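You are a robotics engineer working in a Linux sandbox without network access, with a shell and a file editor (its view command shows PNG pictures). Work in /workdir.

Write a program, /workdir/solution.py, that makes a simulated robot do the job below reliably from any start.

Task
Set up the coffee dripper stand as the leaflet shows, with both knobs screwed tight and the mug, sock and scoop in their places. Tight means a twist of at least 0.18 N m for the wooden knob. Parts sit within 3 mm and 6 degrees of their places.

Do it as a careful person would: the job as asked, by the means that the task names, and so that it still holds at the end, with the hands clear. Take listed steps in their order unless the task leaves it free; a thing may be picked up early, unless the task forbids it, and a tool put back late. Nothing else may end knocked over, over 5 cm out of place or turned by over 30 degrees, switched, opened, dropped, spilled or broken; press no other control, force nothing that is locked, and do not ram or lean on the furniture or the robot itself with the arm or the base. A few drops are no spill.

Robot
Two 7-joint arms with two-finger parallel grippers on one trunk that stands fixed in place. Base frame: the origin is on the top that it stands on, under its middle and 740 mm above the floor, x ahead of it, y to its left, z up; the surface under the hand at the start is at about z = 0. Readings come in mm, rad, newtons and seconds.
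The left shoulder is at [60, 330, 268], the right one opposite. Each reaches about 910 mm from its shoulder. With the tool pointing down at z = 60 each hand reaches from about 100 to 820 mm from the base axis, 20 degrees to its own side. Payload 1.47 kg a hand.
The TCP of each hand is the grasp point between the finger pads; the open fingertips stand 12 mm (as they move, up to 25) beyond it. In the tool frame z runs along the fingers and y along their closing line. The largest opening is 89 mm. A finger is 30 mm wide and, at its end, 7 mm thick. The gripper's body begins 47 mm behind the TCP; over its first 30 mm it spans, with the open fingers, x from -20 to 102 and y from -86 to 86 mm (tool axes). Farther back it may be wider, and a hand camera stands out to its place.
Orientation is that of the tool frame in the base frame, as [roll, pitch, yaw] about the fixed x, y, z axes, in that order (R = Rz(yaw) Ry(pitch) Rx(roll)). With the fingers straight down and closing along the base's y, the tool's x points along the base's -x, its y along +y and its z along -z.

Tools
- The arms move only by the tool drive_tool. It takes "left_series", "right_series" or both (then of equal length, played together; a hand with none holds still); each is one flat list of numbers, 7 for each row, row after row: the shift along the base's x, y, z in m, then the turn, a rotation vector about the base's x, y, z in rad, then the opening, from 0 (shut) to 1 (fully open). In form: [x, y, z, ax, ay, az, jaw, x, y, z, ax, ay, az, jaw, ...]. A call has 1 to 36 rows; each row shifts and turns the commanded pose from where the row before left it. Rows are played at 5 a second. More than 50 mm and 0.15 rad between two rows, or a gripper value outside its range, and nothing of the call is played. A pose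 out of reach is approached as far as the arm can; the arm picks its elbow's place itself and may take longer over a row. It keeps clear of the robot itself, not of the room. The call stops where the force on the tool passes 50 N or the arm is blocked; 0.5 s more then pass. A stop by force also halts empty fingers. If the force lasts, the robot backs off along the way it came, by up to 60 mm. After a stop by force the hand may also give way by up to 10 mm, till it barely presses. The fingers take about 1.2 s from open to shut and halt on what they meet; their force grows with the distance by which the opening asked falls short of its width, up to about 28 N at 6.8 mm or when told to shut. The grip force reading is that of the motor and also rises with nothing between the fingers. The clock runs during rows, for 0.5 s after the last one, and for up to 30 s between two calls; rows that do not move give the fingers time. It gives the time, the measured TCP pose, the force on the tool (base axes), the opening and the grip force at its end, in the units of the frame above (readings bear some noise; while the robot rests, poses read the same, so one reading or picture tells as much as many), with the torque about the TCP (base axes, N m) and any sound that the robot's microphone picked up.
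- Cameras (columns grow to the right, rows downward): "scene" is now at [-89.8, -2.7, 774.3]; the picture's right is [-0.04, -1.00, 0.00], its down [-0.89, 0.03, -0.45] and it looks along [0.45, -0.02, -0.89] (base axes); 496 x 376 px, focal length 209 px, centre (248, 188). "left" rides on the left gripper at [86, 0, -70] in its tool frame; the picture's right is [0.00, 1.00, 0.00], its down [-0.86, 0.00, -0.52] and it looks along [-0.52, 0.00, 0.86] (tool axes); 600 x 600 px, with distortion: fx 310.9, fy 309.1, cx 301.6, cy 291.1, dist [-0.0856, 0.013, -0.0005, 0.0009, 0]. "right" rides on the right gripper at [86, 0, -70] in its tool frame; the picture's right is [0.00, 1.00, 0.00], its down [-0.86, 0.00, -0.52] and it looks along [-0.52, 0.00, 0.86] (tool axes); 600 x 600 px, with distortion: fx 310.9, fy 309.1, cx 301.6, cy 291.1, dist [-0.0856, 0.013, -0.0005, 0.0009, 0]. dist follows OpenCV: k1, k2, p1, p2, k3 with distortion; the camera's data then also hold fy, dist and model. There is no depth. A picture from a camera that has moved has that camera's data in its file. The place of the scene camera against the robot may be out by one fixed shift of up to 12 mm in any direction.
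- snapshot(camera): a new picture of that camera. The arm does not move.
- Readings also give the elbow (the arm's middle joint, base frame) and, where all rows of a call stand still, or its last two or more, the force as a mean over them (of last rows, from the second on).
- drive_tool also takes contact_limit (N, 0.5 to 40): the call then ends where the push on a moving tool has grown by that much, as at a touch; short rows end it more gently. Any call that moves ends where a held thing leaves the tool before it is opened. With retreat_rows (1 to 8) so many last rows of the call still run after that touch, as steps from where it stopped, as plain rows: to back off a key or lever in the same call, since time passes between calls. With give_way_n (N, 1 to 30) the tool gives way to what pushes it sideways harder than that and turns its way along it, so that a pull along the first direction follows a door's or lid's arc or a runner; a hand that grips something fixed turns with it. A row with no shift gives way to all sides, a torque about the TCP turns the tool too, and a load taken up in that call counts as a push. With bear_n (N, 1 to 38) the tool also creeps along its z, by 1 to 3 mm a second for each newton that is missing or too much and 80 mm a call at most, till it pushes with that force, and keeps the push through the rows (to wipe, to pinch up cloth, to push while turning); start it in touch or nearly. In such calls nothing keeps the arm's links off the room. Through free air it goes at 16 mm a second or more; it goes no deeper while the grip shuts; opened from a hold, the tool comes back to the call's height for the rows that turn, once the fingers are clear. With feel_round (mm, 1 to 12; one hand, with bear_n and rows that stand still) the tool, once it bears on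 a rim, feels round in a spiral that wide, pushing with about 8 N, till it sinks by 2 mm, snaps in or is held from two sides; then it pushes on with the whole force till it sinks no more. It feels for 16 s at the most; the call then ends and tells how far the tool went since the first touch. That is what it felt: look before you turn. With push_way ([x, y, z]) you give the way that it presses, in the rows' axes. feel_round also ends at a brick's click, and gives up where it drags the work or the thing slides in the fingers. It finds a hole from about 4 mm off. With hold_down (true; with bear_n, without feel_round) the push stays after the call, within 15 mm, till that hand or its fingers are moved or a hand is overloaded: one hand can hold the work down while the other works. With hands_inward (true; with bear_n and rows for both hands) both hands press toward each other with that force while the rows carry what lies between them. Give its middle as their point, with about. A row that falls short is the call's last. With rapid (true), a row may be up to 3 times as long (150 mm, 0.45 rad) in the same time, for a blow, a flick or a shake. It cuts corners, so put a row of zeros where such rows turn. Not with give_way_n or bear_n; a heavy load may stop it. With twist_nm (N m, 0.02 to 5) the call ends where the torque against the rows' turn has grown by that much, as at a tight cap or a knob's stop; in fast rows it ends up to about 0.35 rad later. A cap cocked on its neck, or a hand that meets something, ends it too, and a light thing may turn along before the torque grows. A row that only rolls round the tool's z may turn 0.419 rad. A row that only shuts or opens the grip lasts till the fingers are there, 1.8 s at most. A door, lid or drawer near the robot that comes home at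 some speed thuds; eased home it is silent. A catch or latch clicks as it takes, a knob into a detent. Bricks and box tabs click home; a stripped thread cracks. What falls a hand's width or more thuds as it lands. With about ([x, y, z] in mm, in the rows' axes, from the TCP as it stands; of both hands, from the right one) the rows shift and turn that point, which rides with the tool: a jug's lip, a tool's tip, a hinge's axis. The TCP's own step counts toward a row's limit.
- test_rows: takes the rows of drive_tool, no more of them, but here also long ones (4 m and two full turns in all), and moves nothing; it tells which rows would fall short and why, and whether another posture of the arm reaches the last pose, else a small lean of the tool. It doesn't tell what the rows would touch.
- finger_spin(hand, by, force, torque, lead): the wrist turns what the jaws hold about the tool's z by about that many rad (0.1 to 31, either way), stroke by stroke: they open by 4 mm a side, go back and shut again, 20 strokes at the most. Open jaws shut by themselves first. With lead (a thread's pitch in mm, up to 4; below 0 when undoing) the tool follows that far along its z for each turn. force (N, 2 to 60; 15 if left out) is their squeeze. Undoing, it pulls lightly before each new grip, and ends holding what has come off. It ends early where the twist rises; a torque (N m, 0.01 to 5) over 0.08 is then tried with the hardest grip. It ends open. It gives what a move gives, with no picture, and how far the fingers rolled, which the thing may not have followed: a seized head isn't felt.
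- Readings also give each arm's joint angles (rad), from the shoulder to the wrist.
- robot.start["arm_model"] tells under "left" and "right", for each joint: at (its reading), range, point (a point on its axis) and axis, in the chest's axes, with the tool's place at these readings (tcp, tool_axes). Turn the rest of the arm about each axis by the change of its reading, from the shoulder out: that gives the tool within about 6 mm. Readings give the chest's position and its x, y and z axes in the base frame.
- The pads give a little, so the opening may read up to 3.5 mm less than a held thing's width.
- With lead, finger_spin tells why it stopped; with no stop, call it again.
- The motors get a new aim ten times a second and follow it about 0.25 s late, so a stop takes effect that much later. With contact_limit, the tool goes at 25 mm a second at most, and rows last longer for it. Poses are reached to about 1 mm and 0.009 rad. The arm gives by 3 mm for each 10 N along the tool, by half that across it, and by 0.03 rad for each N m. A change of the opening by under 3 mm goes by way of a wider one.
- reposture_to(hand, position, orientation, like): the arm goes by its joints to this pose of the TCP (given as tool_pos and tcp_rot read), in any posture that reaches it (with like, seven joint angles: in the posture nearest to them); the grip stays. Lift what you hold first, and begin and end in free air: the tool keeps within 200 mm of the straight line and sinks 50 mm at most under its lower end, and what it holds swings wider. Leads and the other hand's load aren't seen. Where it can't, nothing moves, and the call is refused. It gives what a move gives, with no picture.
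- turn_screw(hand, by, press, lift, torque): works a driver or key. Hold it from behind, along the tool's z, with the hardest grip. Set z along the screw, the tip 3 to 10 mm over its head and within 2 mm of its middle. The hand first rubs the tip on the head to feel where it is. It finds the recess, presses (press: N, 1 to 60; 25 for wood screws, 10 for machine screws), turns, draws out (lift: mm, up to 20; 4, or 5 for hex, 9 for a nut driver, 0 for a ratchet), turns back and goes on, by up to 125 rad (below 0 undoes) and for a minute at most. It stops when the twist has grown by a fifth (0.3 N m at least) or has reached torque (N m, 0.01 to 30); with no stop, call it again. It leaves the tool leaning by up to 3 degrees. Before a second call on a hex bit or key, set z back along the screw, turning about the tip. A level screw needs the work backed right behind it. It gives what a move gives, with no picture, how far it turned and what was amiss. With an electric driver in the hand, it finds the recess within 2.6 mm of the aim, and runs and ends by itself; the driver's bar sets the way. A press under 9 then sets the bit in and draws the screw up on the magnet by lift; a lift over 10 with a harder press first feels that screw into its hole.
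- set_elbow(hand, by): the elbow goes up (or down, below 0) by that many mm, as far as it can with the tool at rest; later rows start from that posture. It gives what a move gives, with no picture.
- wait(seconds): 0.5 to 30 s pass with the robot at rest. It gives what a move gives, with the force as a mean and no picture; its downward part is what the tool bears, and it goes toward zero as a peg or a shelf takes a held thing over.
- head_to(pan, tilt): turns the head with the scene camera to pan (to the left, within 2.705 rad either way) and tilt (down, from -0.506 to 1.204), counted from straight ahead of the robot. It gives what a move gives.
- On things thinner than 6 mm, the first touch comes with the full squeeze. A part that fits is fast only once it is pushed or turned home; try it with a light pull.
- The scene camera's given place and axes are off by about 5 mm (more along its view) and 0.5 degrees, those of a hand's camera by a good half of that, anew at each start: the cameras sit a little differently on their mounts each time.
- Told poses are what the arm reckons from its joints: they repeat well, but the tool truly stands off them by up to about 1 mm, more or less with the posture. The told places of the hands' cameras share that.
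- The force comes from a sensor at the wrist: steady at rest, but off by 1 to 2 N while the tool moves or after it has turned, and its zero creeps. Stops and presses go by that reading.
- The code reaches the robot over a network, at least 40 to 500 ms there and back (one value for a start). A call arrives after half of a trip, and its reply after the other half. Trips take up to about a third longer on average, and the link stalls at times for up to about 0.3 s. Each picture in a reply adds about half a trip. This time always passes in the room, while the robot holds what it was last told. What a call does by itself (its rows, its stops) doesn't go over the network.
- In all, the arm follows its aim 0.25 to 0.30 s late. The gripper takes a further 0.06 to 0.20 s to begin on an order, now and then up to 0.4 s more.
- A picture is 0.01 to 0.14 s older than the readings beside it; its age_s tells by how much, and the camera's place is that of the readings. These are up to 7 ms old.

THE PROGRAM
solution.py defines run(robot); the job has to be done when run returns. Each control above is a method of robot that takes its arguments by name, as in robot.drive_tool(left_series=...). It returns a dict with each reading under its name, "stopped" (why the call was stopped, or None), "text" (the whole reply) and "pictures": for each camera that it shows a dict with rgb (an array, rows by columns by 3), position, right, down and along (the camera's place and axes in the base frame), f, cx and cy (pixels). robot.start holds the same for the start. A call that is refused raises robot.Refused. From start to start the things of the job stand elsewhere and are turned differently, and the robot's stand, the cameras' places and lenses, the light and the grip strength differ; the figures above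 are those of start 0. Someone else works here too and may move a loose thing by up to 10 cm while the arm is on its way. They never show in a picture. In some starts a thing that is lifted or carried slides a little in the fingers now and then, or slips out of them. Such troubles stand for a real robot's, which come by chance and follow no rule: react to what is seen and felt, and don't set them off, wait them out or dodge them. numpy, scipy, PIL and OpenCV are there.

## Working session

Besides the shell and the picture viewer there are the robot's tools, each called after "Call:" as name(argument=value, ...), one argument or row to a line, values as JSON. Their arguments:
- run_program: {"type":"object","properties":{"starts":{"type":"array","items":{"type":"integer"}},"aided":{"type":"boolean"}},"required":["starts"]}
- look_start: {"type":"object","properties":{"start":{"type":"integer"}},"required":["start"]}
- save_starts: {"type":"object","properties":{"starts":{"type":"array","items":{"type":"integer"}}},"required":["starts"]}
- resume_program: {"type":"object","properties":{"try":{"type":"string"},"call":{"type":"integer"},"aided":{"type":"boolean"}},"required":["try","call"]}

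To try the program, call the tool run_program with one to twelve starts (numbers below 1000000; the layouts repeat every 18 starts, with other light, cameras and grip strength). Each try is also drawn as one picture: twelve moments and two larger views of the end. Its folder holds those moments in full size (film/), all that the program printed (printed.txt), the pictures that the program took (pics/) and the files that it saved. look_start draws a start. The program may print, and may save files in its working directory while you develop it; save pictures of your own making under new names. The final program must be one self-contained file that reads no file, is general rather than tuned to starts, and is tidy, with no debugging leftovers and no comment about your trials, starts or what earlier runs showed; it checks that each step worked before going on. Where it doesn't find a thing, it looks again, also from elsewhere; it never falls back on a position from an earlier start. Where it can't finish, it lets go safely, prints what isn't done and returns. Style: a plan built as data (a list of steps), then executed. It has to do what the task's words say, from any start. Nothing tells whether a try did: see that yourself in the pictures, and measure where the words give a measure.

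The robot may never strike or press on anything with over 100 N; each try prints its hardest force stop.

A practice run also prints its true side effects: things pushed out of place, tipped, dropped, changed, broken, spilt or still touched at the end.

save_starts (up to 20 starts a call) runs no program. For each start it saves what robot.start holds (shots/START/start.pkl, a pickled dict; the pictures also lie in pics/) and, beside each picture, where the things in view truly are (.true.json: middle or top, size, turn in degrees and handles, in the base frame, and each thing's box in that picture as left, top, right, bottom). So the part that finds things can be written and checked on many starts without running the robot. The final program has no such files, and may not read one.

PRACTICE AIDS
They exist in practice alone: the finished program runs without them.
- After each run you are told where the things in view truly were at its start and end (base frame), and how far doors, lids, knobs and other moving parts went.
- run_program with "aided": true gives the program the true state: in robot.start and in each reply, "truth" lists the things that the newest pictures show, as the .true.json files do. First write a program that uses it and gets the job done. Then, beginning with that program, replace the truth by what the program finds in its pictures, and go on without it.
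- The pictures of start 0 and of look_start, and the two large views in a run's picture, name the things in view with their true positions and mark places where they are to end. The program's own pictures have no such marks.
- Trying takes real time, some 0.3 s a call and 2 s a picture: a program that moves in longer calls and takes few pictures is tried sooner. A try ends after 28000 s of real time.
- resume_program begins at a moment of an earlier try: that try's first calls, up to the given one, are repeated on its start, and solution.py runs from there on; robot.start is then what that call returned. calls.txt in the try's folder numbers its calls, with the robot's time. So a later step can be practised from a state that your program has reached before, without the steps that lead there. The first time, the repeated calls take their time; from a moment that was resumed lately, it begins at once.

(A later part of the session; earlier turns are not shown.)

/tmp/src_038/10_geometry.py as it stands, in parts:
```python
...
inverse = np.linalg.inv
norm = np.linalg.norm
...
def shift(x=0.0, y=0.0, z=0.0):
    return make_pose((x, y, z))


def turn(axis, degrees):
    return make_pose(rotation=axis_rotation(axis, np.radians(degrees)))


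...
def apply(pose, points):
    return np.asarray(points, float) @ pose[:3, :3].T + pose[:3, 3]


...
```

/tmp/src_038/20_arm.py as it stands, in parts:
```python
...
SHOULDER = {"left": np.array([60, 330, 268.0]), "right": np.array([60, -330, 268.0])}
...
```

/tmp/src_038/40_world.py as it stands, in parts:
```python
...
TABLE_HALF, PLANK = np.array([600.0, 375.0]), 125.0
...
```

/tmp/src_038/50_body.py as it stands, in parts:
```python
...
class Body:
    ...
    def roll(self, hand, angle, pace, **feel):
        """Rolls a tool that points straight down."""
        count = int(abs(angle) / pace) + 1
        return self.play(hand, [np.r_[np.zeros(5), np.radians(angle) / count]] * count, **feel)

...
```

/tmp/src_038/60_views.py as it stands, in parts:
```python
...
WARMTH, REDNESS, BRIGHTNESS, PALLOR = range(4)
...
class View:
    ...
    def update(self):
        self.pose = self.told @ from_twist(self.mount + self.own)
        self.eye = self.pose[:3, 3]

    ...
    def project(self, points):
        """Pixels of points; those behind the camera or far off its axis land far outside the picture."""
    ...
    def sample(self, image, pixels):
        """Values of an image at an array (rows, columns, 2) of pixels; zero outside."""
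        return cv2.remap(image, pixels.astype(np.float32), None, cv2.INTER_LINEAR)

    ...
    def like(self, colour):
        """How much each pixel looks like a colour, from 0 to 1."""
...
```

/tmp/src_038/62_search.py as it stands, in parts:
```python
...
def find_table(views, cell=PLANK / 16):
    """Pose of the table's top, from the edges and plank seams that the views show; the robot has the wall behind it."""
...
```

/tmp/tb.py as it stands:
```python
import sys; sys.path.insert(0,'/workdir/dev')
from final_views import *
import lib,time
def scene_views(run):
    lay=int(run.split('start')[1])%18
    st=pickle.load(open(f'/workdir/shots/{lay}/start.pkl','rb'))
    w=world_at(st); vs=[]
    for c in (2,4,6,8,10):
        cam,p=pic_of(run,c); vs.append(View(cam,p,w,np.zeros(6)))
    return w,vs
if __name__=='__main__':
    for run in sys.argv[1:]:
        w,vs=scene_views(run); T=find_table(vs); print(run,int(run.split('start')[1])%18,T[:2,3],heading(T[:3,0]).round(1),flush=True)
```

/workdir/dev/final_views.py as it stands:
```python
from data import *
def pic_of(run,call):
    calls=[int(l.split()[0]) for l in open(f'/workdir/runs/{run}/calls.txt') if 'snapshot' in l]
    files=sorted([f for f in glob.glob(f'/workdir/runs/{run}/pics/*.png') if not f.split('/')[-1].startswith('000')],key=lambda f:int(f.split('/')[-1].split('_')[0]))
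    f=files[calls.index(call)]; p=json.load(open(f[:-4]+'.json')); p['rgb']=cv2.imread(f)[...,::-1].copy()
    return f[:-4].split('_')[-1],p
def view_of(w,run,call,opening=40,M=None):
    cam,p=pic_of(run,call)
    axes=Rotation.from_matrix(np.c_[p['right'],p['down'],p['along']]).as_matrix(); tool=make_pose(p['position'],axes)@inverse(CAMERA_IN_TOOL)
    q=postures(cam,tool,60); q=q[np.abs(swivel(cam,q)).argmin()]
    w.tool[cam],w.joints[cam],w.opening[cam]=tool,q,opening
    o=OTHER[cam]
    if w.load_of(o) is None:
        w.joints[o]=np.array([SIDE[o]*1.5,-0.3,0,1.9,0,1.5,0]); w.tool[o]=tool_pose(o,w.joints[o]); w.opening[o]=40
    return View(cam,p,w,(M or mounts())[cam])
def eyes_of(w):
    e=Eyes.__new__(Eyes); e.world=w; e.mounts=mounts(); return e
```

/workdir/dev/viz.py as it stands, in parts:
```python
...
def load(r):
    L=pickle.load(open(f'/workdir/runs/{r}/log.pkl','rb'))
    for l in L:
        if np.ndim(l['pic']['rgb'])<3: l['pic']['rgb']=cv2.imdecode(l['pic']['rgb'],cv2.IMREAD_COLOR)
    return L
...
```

View /workdir/pics/m3.png

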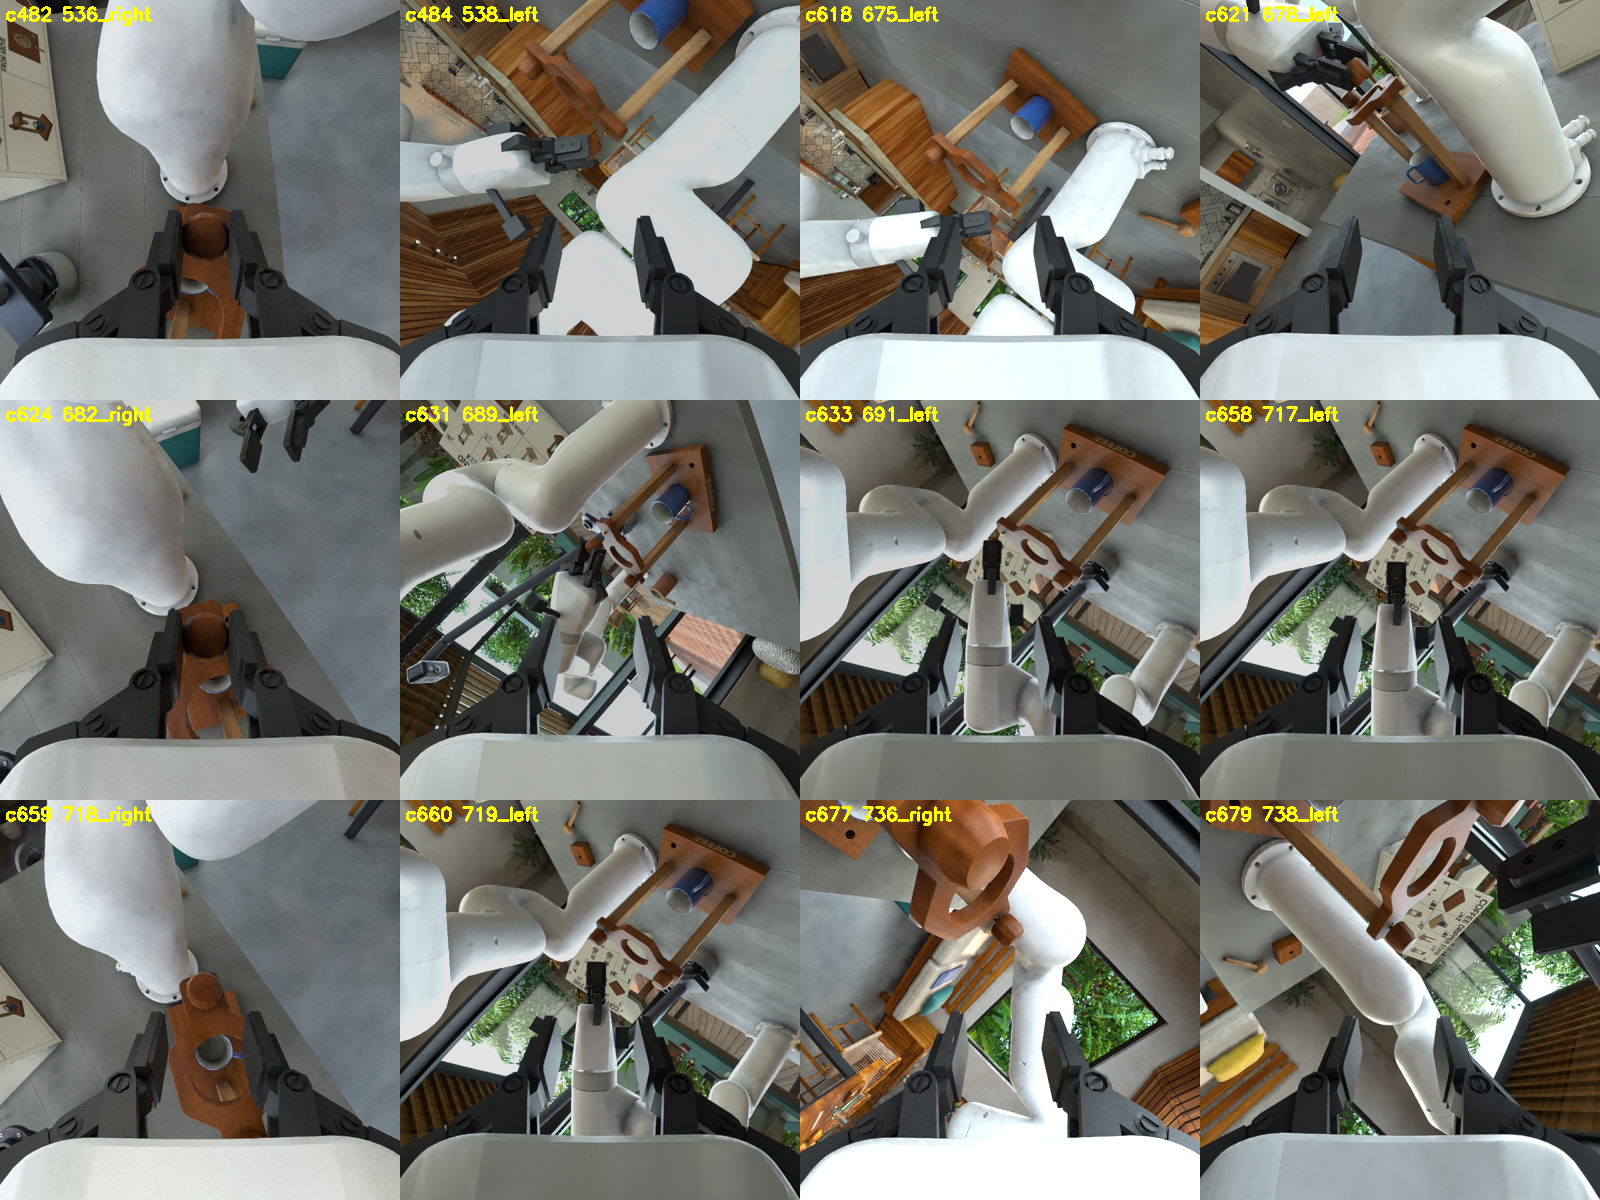

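View /workdir/pics/m2.png

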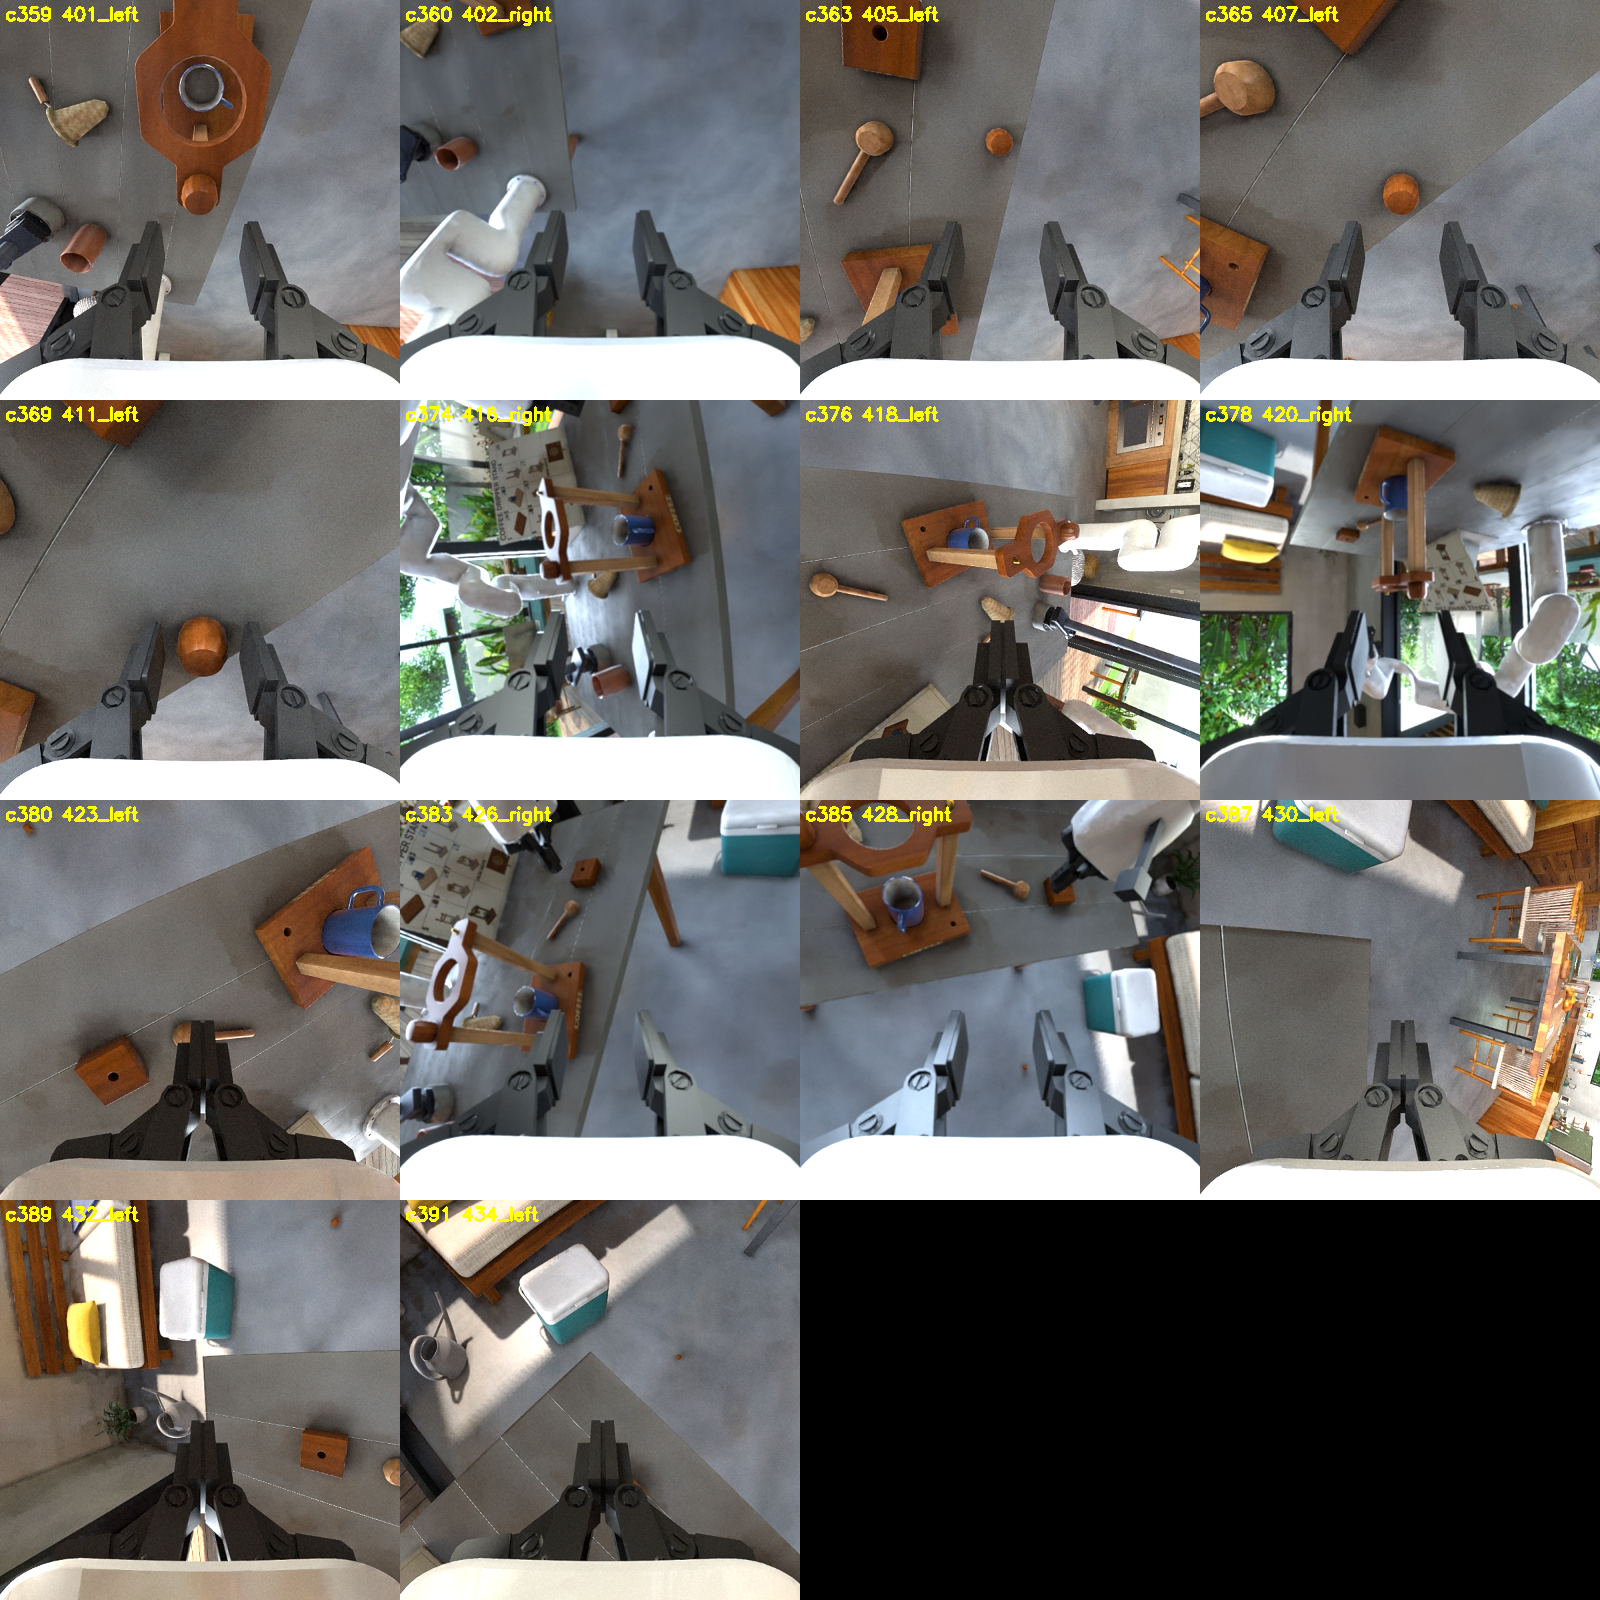

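```bash
cd /workdir; export OMP_NUM_THREADS=1 OPENBLAS_NUM_THREADS=1; cat > /tmp/tv.py <<'E'
import sys; sys.path.insert(0,'/workdir/dev'); sys.path.insert(0,'/tmp')
from tb import *
ims=[]
for run,Ts in (('039_start1046',[(-104.96,-193.35),(270.69,193.35)]),('039_start1028',[(270.69,193.35)])):
    w,vs=scene_views(run)
    row=[]
    for v in (vs[0],vs[2],vs[4]):
        im=v.rgb.astype(np.uint8)[...,::-1].copy()
        for T,col in zip(Ts,((0,0,255),(0,255,0))):
            P=shift(*T)@turn(2,45); c=np.array([(-600,-375,0),(600,-375,0),(600,375,0),(-600,375,0.)])
            pts=np.linspace(c,np.roll(c,-1,0),30,axis=1).reshape(-1,3)
            for p in v.project(apply(P,pts)): cv2.circle(im,tuple(p.astype(int)),1,col,-1)
        row.append(im)
    ims.append(np.hstack(row))
cv2.imwrite('/workdir/pics/t.png',np.vstack(ims))
run='039_start1023'
w,vs=scene_views(run); w.table=find_table(vs)
for c in (480,486,494):
    v=view_of(w,run,c); px=v.project(np.array([[559,-156,25.]]))[0]; x,y=px.astype(int)
    t=v.tones[y-45:y+45,x-45:x+45].reshape(-1,4); t=t[(t[:,2]>0.55)&(t[:,0]<0.5)]
    print(c,len(t),np.percentile(t,[10,50,90],axis=0).round(3).T.tolist())
E
python3 /tmp/tv.py; sed -n 95,260p src/40_world.py
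```

```text
480 1931 [[0.104, 0.137, 0.188], [-0.043, -0.035, -0.025], [0.707, 0.888, 1.0], [1.011, 1.184, 1.259]]
486 3037 [[0.02, 0.1, 0.166], [-0.04, -0.03, 0.022], [0.76, 1.003, 1.277], [0.951, 1.246, 1.327]]
494 1587 [[0.082, 0.124, 0.168], [-0.046, -0.037, -0.027], [0.68, 0.918, 1.04], [0.942, 1.196, 1.269]]
        """Rows of (x, y, z, radius) that cover an arm and its gripper, as it stands or in another posture."""
        centres, radii, position, rotation = link_balls(hand, self.joints[hand] if joints is None else joints)
        gripper = np.r_[palm_balls(self.opening[hand]), finger_balls(self.opening[hand])]
        return np.r_[np.c_[centres, radii], np.c_[gripper[:, :3] @ rotation.T + position, gripper[:, 3]]]

    def swept(self, hand, path):
        return np.concatenate([self.arm_balls(hand, joints) for joints in path])


def ball_gaps(balls, others):
    """How far each of some balls is from the nearest of the others."""
    return (cdist(balls[:, :3], others[:, :3]) - others[:, 3] - balls[:, 3:]).min(1)


class Mover:
    """Measures the room around one arm, with its fingers at some opening and perhaps a load in them.

    A clearance is what is left after the safety margins, so anything from zero up is fine. `seating` leaves the load
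    itself out, for moves that end in touch; `alone` assumes that the other arm will have made way; `fence` keeps the
    tool that far inside the table's outline.
    """

    def __init__(self, world, hand, opening, load=None, in_tool=None, slack=0.0, seating=False, alone=False, fence=-np.inf):
        self.world, self.hand, self.slack, self.fence = world, hand, slack, fence
        groups = [palm_balls(opening) + (0, 0, 0, 4), finger_balls(opening) + (0, 0, 0, 0.5)]
        if load and not seating:
            groups.append(np.c_[apply(in_tool, load.shape.balls[:, :3]), load.shape.balls[:, 3] + 20 * (not load.width)])
        self.balls = np.concatenate(groups) + (0, 0, 0, slack)
        poses = {**world.last_seen, **world.poses()}
        self.obstacles = [(inverse(pose), apply(pose, thing.shape.centre), thing.shape.radius, thing.shape, 2.0)
                          for thing, pose in poses.items() if thing is not load and thing.shape is not LEAFLET]
        self.obstacles += [(np.eye(4), solid.frame[:3, 3], solid.radius, solid, 3.0) for solid in TRUNK]
        leaflet = world["leaflet"].pose
        if leaflet is not None:
            self.obstacles += [(inverse(leaflet), apply(leaflet, solid.frame[:3, 3]), solid.radius, solid, 10.0)
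                               for solid in LEAFLET.solids + LEAFLET_PROP]
        self.other_arm = None if alone else world.swept(OTHER[hand], [None, *world.booked[OTHER[hand]]])

    def room(self, points, radii, berth=2.0, floor=True):
        """Least clearance of each set of balls, points (n, balls, 3), to all that is not this arm.

        berth is the margin to the berths round the columns.
        """
        wall = TABLE_HALF[1] + WALL_BEHIND_TABLE - (points - self.world.table[:3, 3]) @ self.world.table[:3, 1]
        left = np.min([CEILING - points[..., 2], wall] + [points[..., 2] - self.world.floor] * floor, axis=0)
        left = np.minimum(left - radii, FAR).ravel()
        flat, needed = points.reshape(-1, 3), np.tile(radii, len(points))
        obstacles = self.obstacles + [(np.eye(4), solid.frame[:3, 3], solid.radius, solid, berth) for solid in BERTHS]
        near = cdist([o[1] for o in obstacles], flat) - needed < np.array([[o[2] + o[4] + FAR] for o in obstacles])
        for (to_local, _, _, body, margin), rows in zip(obstacles, near):
            if rows.any():
                left[rows] = np.minimum(left[rows], body.distance(apply(to_local, flat[rows])) - needed[rows] - margin)
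        if self.other_arm is not None:
            left = np.minimum(left, (cdist(flat, self.other_arm[:, :3]) - self.other_arm[:, 3]).min(1) - needed - 6)
        return left.reshape(len(points), -1).min(1)

    def hand_points(self, positions, rotations):
        return self.balls[:, :3] @ np.swapaxes(rotations, 1, 2) + positions[:, None]

    def hand_room(self, poses):
        poses = np.asarray(poses)
        return self.room(self.hand_points(poses[:, :3, 3], poses[:, :3, :3]), self.balls[:, 3])

    def arm_room(self, joints):
        """Least clearance of the arm in each of some postures; those that the robot does not take as told have none."""
        centres, radii, positions, rotations = link_balls(self.hand, joints)
        points = np.concatenate([centres, self.hand_points(positions, rotations)], 1)
        needed = np.r_[radii + 10 + self.slack / 2, self.balls[:, 3]]
        own = norm(points[:, OUTER_START:, None] - centres[:, None, :UPPER_COUNT + 1], axis=-1)
        own = (own - needed[OUTER_START:, None] - radii[:UPPER_COUNT + 1]).min((1, 2))
        elbow_up = np.maximum(arm_frames(self.hand, joints)[1]["elbow"][:, 2] - positions[:, 2] - 40,
                              300 * (0.3 - np.abs(swivel(self.hand, joints))))
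        unbarred = [np.abs(joints - barred) @ JOINT_LEVER / 10 - 30 for barred in self.world.barred[self.hand]]
        upper, lower, hand = slice(UPPER_COUNT), slice(UPPER_COUNT, LINK_COUNT), slice(LINK_COUNT, None)
        return np.min([own, elbow_up, *unbarred, self.world.inside_table(positions) - self.fence,
                       self.room(points[:, upper], needed[upper], -np.inf, floor=False),
                       self.room(points[:, lower], needed[lower], -14.0), self.room(points[:, hand], needed[hand])], axis=0)

    def ranked_postures(self, pose):
        """The postures that reach a pose with room to spare, the most comfortable first, and their costs."""
        joints = postures(self.hand, pose, 120)
        cost = (0.5 * swivel(self.hand, joints) ** 2 + 4 * np.maximum(0.4 - limit_margin(joints), 0)
                + 3 * np.maximum(0.25 - np.abs(joints[:, 1]), 0) + np.clip(0.6 - 2 * joints[:, 5], 0, 1.2)
                + 0.12 * (joints[:, [2, 4]] ** 2).sum(1)
                + np.abs(joints - self.world.joints[self.hand]) @ JOINT_LEVER / 12000)
        joints, cost = joints[cost < 5], cost[cost < 5]
        if not len(joints):
            return joints, cost
        room = self.arm_room(joints)
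        cost = cost + (FAR - room) / 80
        order = [i for i in np.argsort(cost) if room[i] >= 0]
        return joints[order], cost[order]

    def straight_way(self, joints, pose):
        """The posture in which the arm ends a straight move of the tool, if that is free and smooth."""
        way = follow(self.hand, joints, [pose])
        smooth = way is not None and limit_margin(way).min() > 0.1 and np.abs(np.diff(way, axis=0)).max() < 0.17
        return way[-1] if smooth and self.arm_room(way[1:]).min() >= 0 else None

    def free_way(self, joints, tools):
        """The postures at as many of some tool poses, in a row, as the arm can pass and still draw back from."""
        passed = [joints]
        for tool in tools:
            way = follow(self.hand, passed[-1], [tool])
            if way is None or limit_margin(way[-1]) < min(0.25, limit_margin(passed[-1])):
                break
            passed.append(way[-1])
        count = np.cumprod(self.arm_room(np.array(passed))[1:] >= 0).sum()
        while count and self.straight_way(passed[count], tools[count - 1] @ shift(z=-APPROACH)) is None:
            count -= 1
        return passed[1:1 + count]

    def route(self, start, goal, winding=True):
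        """Postures that lead from start to goal by straight moves of the joints, or None; winding ways take long to find."""
        ends = np.array([start, goal])
        ends_room = self.arm_room(ends)[:, None]

        def advance(a, b):
            """b if the move from a to b is free, or else a posture short of what is in the way."""
            line = np.linspace(a, b, int(np.abs(b - a) @ JOINT_LEVER / 25) + 2)
            for first in range(0, len(line), 24):
                samples = line[first:first + 24]
                allowed = (ends_room - 1 + 0.03 * np.abs(samples - ends[:, None]) @ JOINT_LEVER).min(0)
                blocked = self.arm_room(samples) < np.minimum(allowed, 0)
                if blocked.any():
                    return line[int(0.7 * (first + blocked.argmax()))]
            return b

        def is_free(a, b):
            return advance(a, b) is b

        if is_free(start, goal):
            return [start, goal]
        for height in (70, 150):
            lifts = [follow(self.hand, end, [raised(tool_pose(self.hand, end), height)]) for end in ends]
            path = [start, *(lift[-1] for lift in lifts if lift is not None), goal]
            if all(map(is_free, path, path[1:])):
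                return shortened(path, is_free)
        path = grow_trees(start, goal, advance) if winding else None
        return path and shortened(path, is_free)


def length(path):
    """The effort of a path of postures; a move across the table comes to about 1."""
    return (np.abs(np.diff(path, axis=0)) @ JOINT_LEVER).sum() / 2500


def folded_postures(roll):
    """Postures with the hand drawn in high up and pointing down, all round the shoulder."""
    return np.array([(swing, lift, 0, bend, 0, np.pi - lift - bend, roll) for swing in np.arange(-2.8, 2.9, 0.35)
                     for lift, bend in ((-0.3, 1.9), (-0.2, 1.4), (-0.6, 1.9))])


def grow_trees(start, goal, advance, rounds=250):
    """Joins two postures by growing a random tree from each toward the other."""
    random = np.random.default_rng(1)
    trees, hubs = [[[start]], [[goal]]], folded_postures((start[6] + goal[6]) / 2)

    def grow(tree, target):
        branch = min(tree, key=lambda branch: np.abs(branch[-1] - target) @ JOINT_LEVER)
        node = advance(branch[-1], target)
        if (node != branch[-1]).any():
            tree.append(branch + [node])
        return branch + [node]

    for count in range(rounds):
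```

View /workdir/pics/t.png

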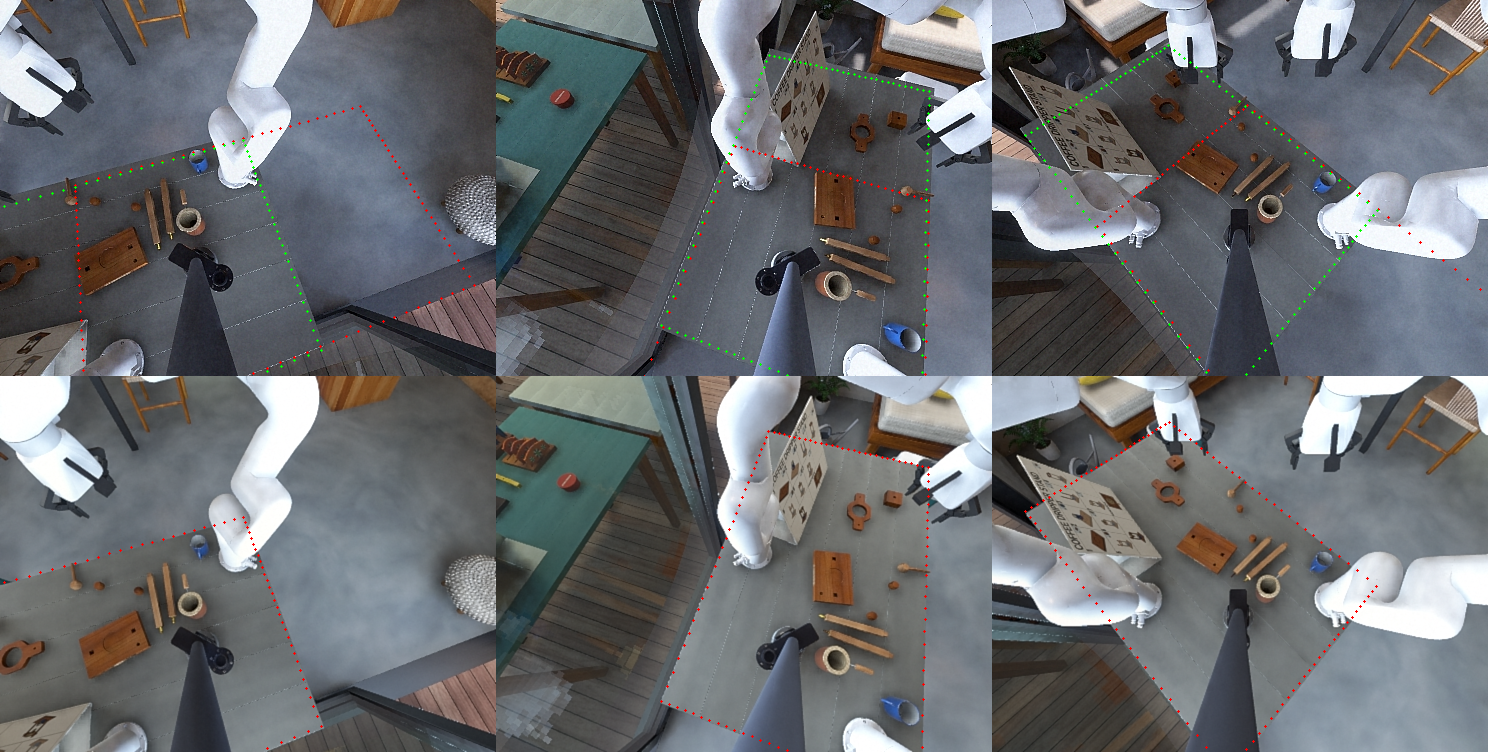

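```bash
cd /workdir; export OMP_NUM_THREADS=1 OPENBLAS_NUM_THREADS=1; cat > /tmp/tc.py <<'E'
import sys; sys.path.insert(0,'/workdir/dev'); sys.path.insert(0,'/tmp')
from tb import *
from multiprocessing import Pool
cell=PLANK/16
def comps(views,yaw):
    ticks = np.arange(-140, 141) * cell
    plane = np.stack(np.broadcast_arrays(ticks[None, :], ticks[:, None], 0.0), -1)
    total, count = np.zeros(plane.shape[:2] + (6,), np.float32), np.zeros(plane.shape[:2] + (1,), np.float32)
    for view in views:
        pixels = view.project(plane)
        known = cv2.erode(view.sample((~view.hidden).astype(np.float32), pixels), np.ones((5, 5))) > 0.99
        smooth = cv2.medianBlur(view.tones, 5)
        tones = view.sample(smooth, pixels)[..., [WARMTH, BRIGHTNESS]] * np.float32((3, 1))
        seams = np.clip((view.tones - smooth)[..., BRIGHTNESS], 0, 0.08) * view.like("grey")
        seams = view.sample(cv2.dilate(seams, np.ones((3, 3))), pixels)
        total += np.dstack([*np.gradient(cv2.GaussianBlur(tones, (0, 0), 0.8), axis=(1, 0)), seams, tones[...,0]/3]) * known[..., None]
        count += known[..., None]
    slopes, seams, warm = np.split(total / np.maximum(count, 1), [4,5], axis=2)
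    slopes, seams = slopes / (norm(slopes, axis=2, keepdims=True) + 0.05), seams[..., 0] / 0.08
    half_x, half_y = np.round(TABLE_HALF / cell).astype(int)
    frame, spin = turn(2, yaw), cv2.getRotationMatrix2D((140, 140), yaw, 1.0)
    turned, lines, warm, known = (cv2.warpAffine(image, spin, seams.shape) for image in (slopes, seams, warm[...,0].copy(), np.float32(count[...,0]>0)))
    along, across = (np.hypot(*(turned[..., c] * frame[0, k] + turned[..., c + 2] * frame[1, k] for c in (0, 1))) for k in (0, 1))
    lines = lines - (np.roll(lines, 3, 0) + np.roll(lines, -3, 0)) / 2
    return dict(along=along,across=across,lines=lines,warm=warm,known=known)
YAW={l:45 for l in range(18)}; YAW.update({12:90,14:135,15:135})
def job(run):
    w,vs=scene_views(run); lay=int(run.split('start')[1])%18
    return run,comps(vs,YAW[lay])
if __name__=='__main__':
    runs=[f.split('/')[-1] for f in sorted(glob.glob('/workdir/runs/03[489]_start1*'))]
    with Pool(2) as p: R=dict(p.map(job,runs))
    pickle.dump(R,open('/tmp/tc.pkl','wb'))
E
time python3 /tmp/tc.py; cat > /tmp/td.py <<'E'
import sys; sys.path.insert(0,'/workdir/dev'); sys.path.insert(0,'/tmp')
from tc import *
R=pickle.load(open('/tmp/tc.pkl','rb')); ticks=np.arange(-140,141)*cell
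half_x, half_y = np.round(TABLE_HALF / cell).astype(int)
def maps(c):
    sides, lines = (cv2.blur(image, (2 * half_x + 1, 1)) * half_x for image in (c['across'] - c['along'], c['lines']))
    ends = cv2.blur(c['along'] - c['across'], (1, 2 * half_y + 1)) * half_y
    S=sum(np.roll(sides,k*half_y,0) for k in (1,-1)); E=sum(np.roll(ends,k*half_x,1) for k in (1,-1)); L=sum(np.roll(lines,16*k,0) for k in range(-2,3))
    blue=np.clip(-c['warm']/0.1,0,1).astype(np.float32)
    B=cv2.blur(blue,(2*half_x+1,2*half_y+1))
    return S,E,L,B
def mask(yaw):
    m=np.zeros((281,281))
    for foot in apply(inverse(turn(2,yaw)), list(SHOULDER.values())):
        m[:, np.abs(ticks - foot[0]) > TABLE_HALF[0] - 30] = -np.inf; m[np.abs(ticks - foot[1]) > TABLE_HALF[1] - 30] = -np.inf
    return m
rows=[]
for run,c in R.items():
    lay=int(run.split('start')[1])%18; M=maps(c); m=mask(YAW[lay]); out=[]
    for W in ((1,1,1,0),(1,2,3,0),(1,1,1,-100),(1,2,3,-150)):
        s=sum(a*b for a,b in zip(W,M))+m; r,k=np.unravel_index(s.argmax(),s.shape)
        s2=s.copy(); s2[max(r-6,0):r+7,max(k-10,0):k+11]=-np.inf
        out.append('(%4.0f %4.0f) m%5.1f'%(ticks[k],ticks[r],s[r,k]-s2.max()))
    print(run[9:],'%2d'%lay,*out,'| S%.0f E%.0f L%.0f B%.2f'%tuple(x[r,k] for x in M))
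E
python3 /tmp/td.py | sort -k2 -n
```

```text
1008  0 ( 320  -47) m 42.2 ( 320  -47) m 86.2 ( 320  -47) m 47.3 ( 320  -47) m 93.9 | S64 E26 L65 B0.08
1026  0 ( 328  -47) m 36.1 ( 328  -47) m 74.7 ( 328  -47) m 40.9 ( 328  -47) m 81.9 | S61 E20 L89 B0.05
1009  1 ( 320  -62) m 20.2 ( 320  -62) m 41.9 ( 320  -62) m 25.6 ( 320  -62) m 49.9 | S56 E16 L72 B0.09
1027  1 ( 328  -55) m 23.2 ( 328  -55) m 47.7 ( 328  -55) m 28.7 ( 328  -55) m 55.9 | S65 E18 L80 B0.06
1010  2 ( 328  -55) m 42.9 ( 328  -55) m 93.1 ( 328  -55) m 47.9 ( 328  -55) m100.6 | S47 E30 L74 B0.04
1028  2 ( 328  -55) m 29.8 ( 328  -55) m 76.4 ( 328  -55) m 46.9 ( 328  -55) m 91.8 | S54 E31 L39 B0.06
1046  2 (-211  -62) m  3.2 ( 367  -70) m 17.0 ( 367  -62) m 18.8 ( 367  -70) m 34.4 | S21 E8 L24 B0.02
1011  3 ( 328  -62) m 28.1 ( 328  -62) m 24.9 ( 328  -62) m 30.4 ( 328  -62) m 23.2 | S50 E18 L50 B0.05
1029  3 ( 328  -62) m 32.8 ( 328  -62) m 44.6 ( 328  -62) m 38.1 ( 328  -62) m 46.8 | S56 E20 L45 B0.06
1012  4 ( 312  -55) m 24.8 ( 312  -55) m 45.2 ( 312  -55) m 30.4 ( 312  -55) m 55.5 | S54 E9 L78 B0.04
1030  4 ( 320  -62) m 30.3 ( 312  -62) m 62.7 ( 320  -62) m 35.7 ( 320  -62) m 59.5 | S58 E19 L89 B0.06
1013  5 ( 266   -8) m 37.2 ( 266   -8) m 75.3 ( 266   -8) m 34.7 ( 266   -8) m 71.6 | S84 E34 L82 B0.07
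1031  5 ( 266   -8) m 43.0 ( 266   -8) m 84.0 ( 266   -8) m 41.4 ( 266   -8) m 81.7 | S83 E37 L56 B0.08
1014  6 ( 328  -55) m 27.7 ( 328  -55) m 56.2 ( 328  -55) m 34.0 ( 328  -55) m 65.2 | S46 E18 L71 B0.06
1015  7 ( 328  -55) m 29.5 ( 328  -55) m 63.4 ( 328  -55) m 36.4 ( 328  -55) m 72.8 | S55 E16 L65 B0.05
1016  8 ( 266   -8) m 36.4 ( 266   -8) m 73.9 ( 266   -8) m 37.4 ( 266   -8) m 85.0 | S55 E24 L93 B0.10
1017  9 ( 328  -55) m 31.6 ( 328  -55) m 69.2 ( 328  -55) m 37.0 ( 328  -55) m 76.8 | S55 E15 L117 B0.06
1018 10 ( 328  -55) m 27.0 ( 328  -55) m 58.7 ( 328  -55) m 40.4 ( 328  -55) m 59.0 | S48 E23 L40 B0.06
1019 11 ( 320  -62) m 27.6 ( 320  -62) m 23.9 ( 320  -62) m 31.9 ( 320  -62) m 22.5 | S43 E19 L81 B0.04
1037 11 ( 320  -62) m 34.9 ( 320  -62) m 14.4 ( 320  -62) m 34.4 ( 320  -62) m 13.7 | S38 E20 L113 B0.04
1020 12 ( 172 -109) m 26.5 ( 172 -109) m 53.4 ( 172 -109) m 30.4 ( 172 -109) m 59.2 | S79 E21 L48 B0.06
1021 13 ( 328  -55) m 37.2 ( 328  -55) m 75.5 ( 328  -55) m 43.1 ( 328  -55) m 84.8 | S66 E24 L89 B0.05
1004 14 (  23  -62) m 65.8 (  23  -62) m103.2 (  23  -62) m 68.7 (  23  -62) m101.2 | S74 E48 L102 B0.07
1022 14 (  16  -62) m 40.7 (  16  -62) m 79.5 (  16  -62) m 43.3 (  16  -62) m 83.2 | S55 E28 L63 B0.06
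1040 14 (  16  -62) m 27.3 (  16  -62) m 70.0 (  16  -62) m 37.6 (  16  -62) m 75.3 | S54 E23 L64 B0.06
1005 15 ( -78  -62) m 73.5 ( -78  -62) m128.3 ( -78  -62) m 76.8 ( -78  -62) m137.6 | S71 E55 L84 B0.11
1023 15 ( -78  -55) m 68.1 ( -78  -55) m139.7 ( -78  -55) m 72.0 ( -78  -55) m145.5 | S80 E51 L106 B0.11
1006 16 ( 320  -55) m 35.7 ( 320  -55) m 79.6 ( 320  -55) m 41.0 ( 320  -55) m 86.5 | S54 E25 L116 B0.05
1024 16 ( 320  -62) m 40.1 ( 320  -62) m 79.5 ( 320  -62) m 44.9 ( 320  -62) m 78.0 | S43 E23 L123 B0.04
1042 16 ( 328  -55) m 36.7 ( 328  -55) m 78.9 ( 328  -55) m 41.6 ( 328  -55) m 86.3 | S55 E25 L103 B0.05
1007 17 ( 320  -70) m 24.1 ( 320  -70) m 41.4 ( 320  -70) m 33.0 ( 320  -70) m 41.7 | S46 E16 L21 B0.08
1025 17 ( 320  -55) m 27.9 ( 320  -55) m 52.0 ( 320  -55) m 33.8 ( 320  -55) m 61.0 | S67 E19 L49 B0.07
real	0m9.752s
user	0m17.458s
sys	0m0.590s
```

```bash
cd /workdir; grep -n "like(\|\.tones\|PALLOR" src/*.py | cut -c1-200; grep -n "^KNOB = " -A16 src/30_parts.py; grep -n "^def shifting" -A14 src/*.py;  grep -n "def supposing" -A16 src/40_world.py
```

```text
src/60_views.py:5:WARMTH, REDNESS, BRIGHTNESS, PALLOR = range(4)
src/60_views.py:15:    "paper": {WARMTH: (-0.12, -0.03, 0.35, 0.5), PALLOR: (0.2, 0.4, 1.6, 2.0)},
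src/60_views.py:39:        self.tones, self.likeness = self.balanced_tones(world), {}
src/60_views.py:110:    def like(self, colour):
src/60_views.py:113:            shares = [np.interp(self.tones[..., tone], limits, (0, 1, 1, 0)) for tone, limits in COLOURS[colour].items()]
src/62_search.py:13:        smooth = cv2.medianBlur(view.tones, 5)
src/62_search.py:15:        seams = np.clip((view.tones - smooth)[..., BRIGHTNESS], 0, 0.08) * view.like("grey")
src/62_search.py:64:            against = 0.35 + 0.65 * view.like("grey")
src/62_search.py:65:            layers = [(view.like(colour) - (1 - view.like(colour)) * against) * free for colour in self.palette]
src/64_fit.py:90:        like[colours == colour] = view.sample(view.like(colour), lines[colours == colour])
171:KNOB = Shape(
172-    {"red wood": [lathe([(11.5, 0), (13.8, 3), (13.8, 19), (11, 25)], turn(2, 7.5), 24)]},
173-    holes=[Hole(ring(3.2, 0, count=12), ring(3.2, 9, count=12)), Hole(ring(10.8, 25, count=24), ring(10.8, 24.9, count=24))],
174-    falls=[X, Z], perches=[direction(0, 25), direction(0, -37)], spins=True, crisp=0.55, balls=[[(0, 0, 12.5, 12.5)]],
175-    grasps=round_grasps((0, 0, 12.5), range(0, 180, 30), 5.5, (0,), 27.5, 46, for_turning=True)
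176-    + round_grasps((0, 0, 12.5), range(0, 180, 30), 9, (18, -18), 27.5, 46, cost=1.5)
177-    + round_grasps((0, 0, 12.5), range(0, 180, 45), 11, (40, -40), 27.5, 50, slide=24, cost=2)
178-    + pinches((0, 0, 12.5), Z, Y, 11, (40, -40), 27.5, 50, slide=24)
179-    + pinches((0, 0, 12.5), X, Y, 9, (0, 25), 27.5, 46, slide=20, cost=3)
180-    + [grasp for side in (0, 45, 90, 135) for grasp in pinches((0, 0, 12.5), Z, direction(side), 7, (0,), 27.5, 46)])
181-
182-SOCK = Shape(
183-    {"cloth": [lathe([(36, 0), (37, 1.5), (37, 3.5), (36, 5)]), lathe([(28, 0), (15, -68), (5, -80)])],
184-     "light wood": [rod((0, -50, 9), (0, -95, 9), 7, 16)]},
185-    holes=[Hole(ring(27, 5), ring(13, -66), faint=True)],
186-    downs=[(0.89, -0.33, -0.31), (-0.89, -0.33, -0.31)], heights=(92, 81), falls=[Z],
187-    lookalikes=[turn(2, 139), turn(2, -139)], crisp=0.72,
src/10_geometry.py:106:def shifting(start, end):
src/10_geometry.py-107-    """Poses in short steps along the straight way from one pose to another."""
src/10_geometry.py-108-    return [between(start, end, share) for share in np.linspace(0, 1, int(gap(start, end)[0] / 12) + 2)[1:]]
src/10_geometry.py-109-
src/10_geometry.py-110-
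src/10_geometry.py-111-def turning(pose, degrees):
src/10_geometry.py-112-    """Poses in short steps of a turn about a pose's own z."""
src/10_geometry.py-113-    return [pose @ turn(2, angle) for angle in np.linspace(0, degrees, int(abs(degrees) / 5.5) + 2)[1:]]
src/10_geometry.py-114-
src/10_geometry.py-115-
src/10_geometry.py-116-def heading(vector):
src/10_geometry.py-117-    return np.degrees(np.arctan2(vector[1], vector[0]))
src/10_geometry.py-118-
src/10_geometry.py-119-
src/10_geometry.py-120-def direction(degrees, elevation=0.0):
59:    def supposing(self):
60-        """Lets poses and seats be changed for a while, to think ahead."""
61-        record = [(thing, thing.pose, thing.seat) for thing in self.things]
62-        try:
63-            yield
64-        finally:
65-            for thing, pose, seat in record:
66-                thing.pose, thing.seat = pose, seat
67-
68-    @contextmanager
69-    def keeping_above(self, height):
70-        """Keeps the hands and forearms high for a while, since there may be things that have not been found."""
71-        self.floor = height
72-        try:
73-            yield
74-        finally:
75-            self.floor = 0.0
```

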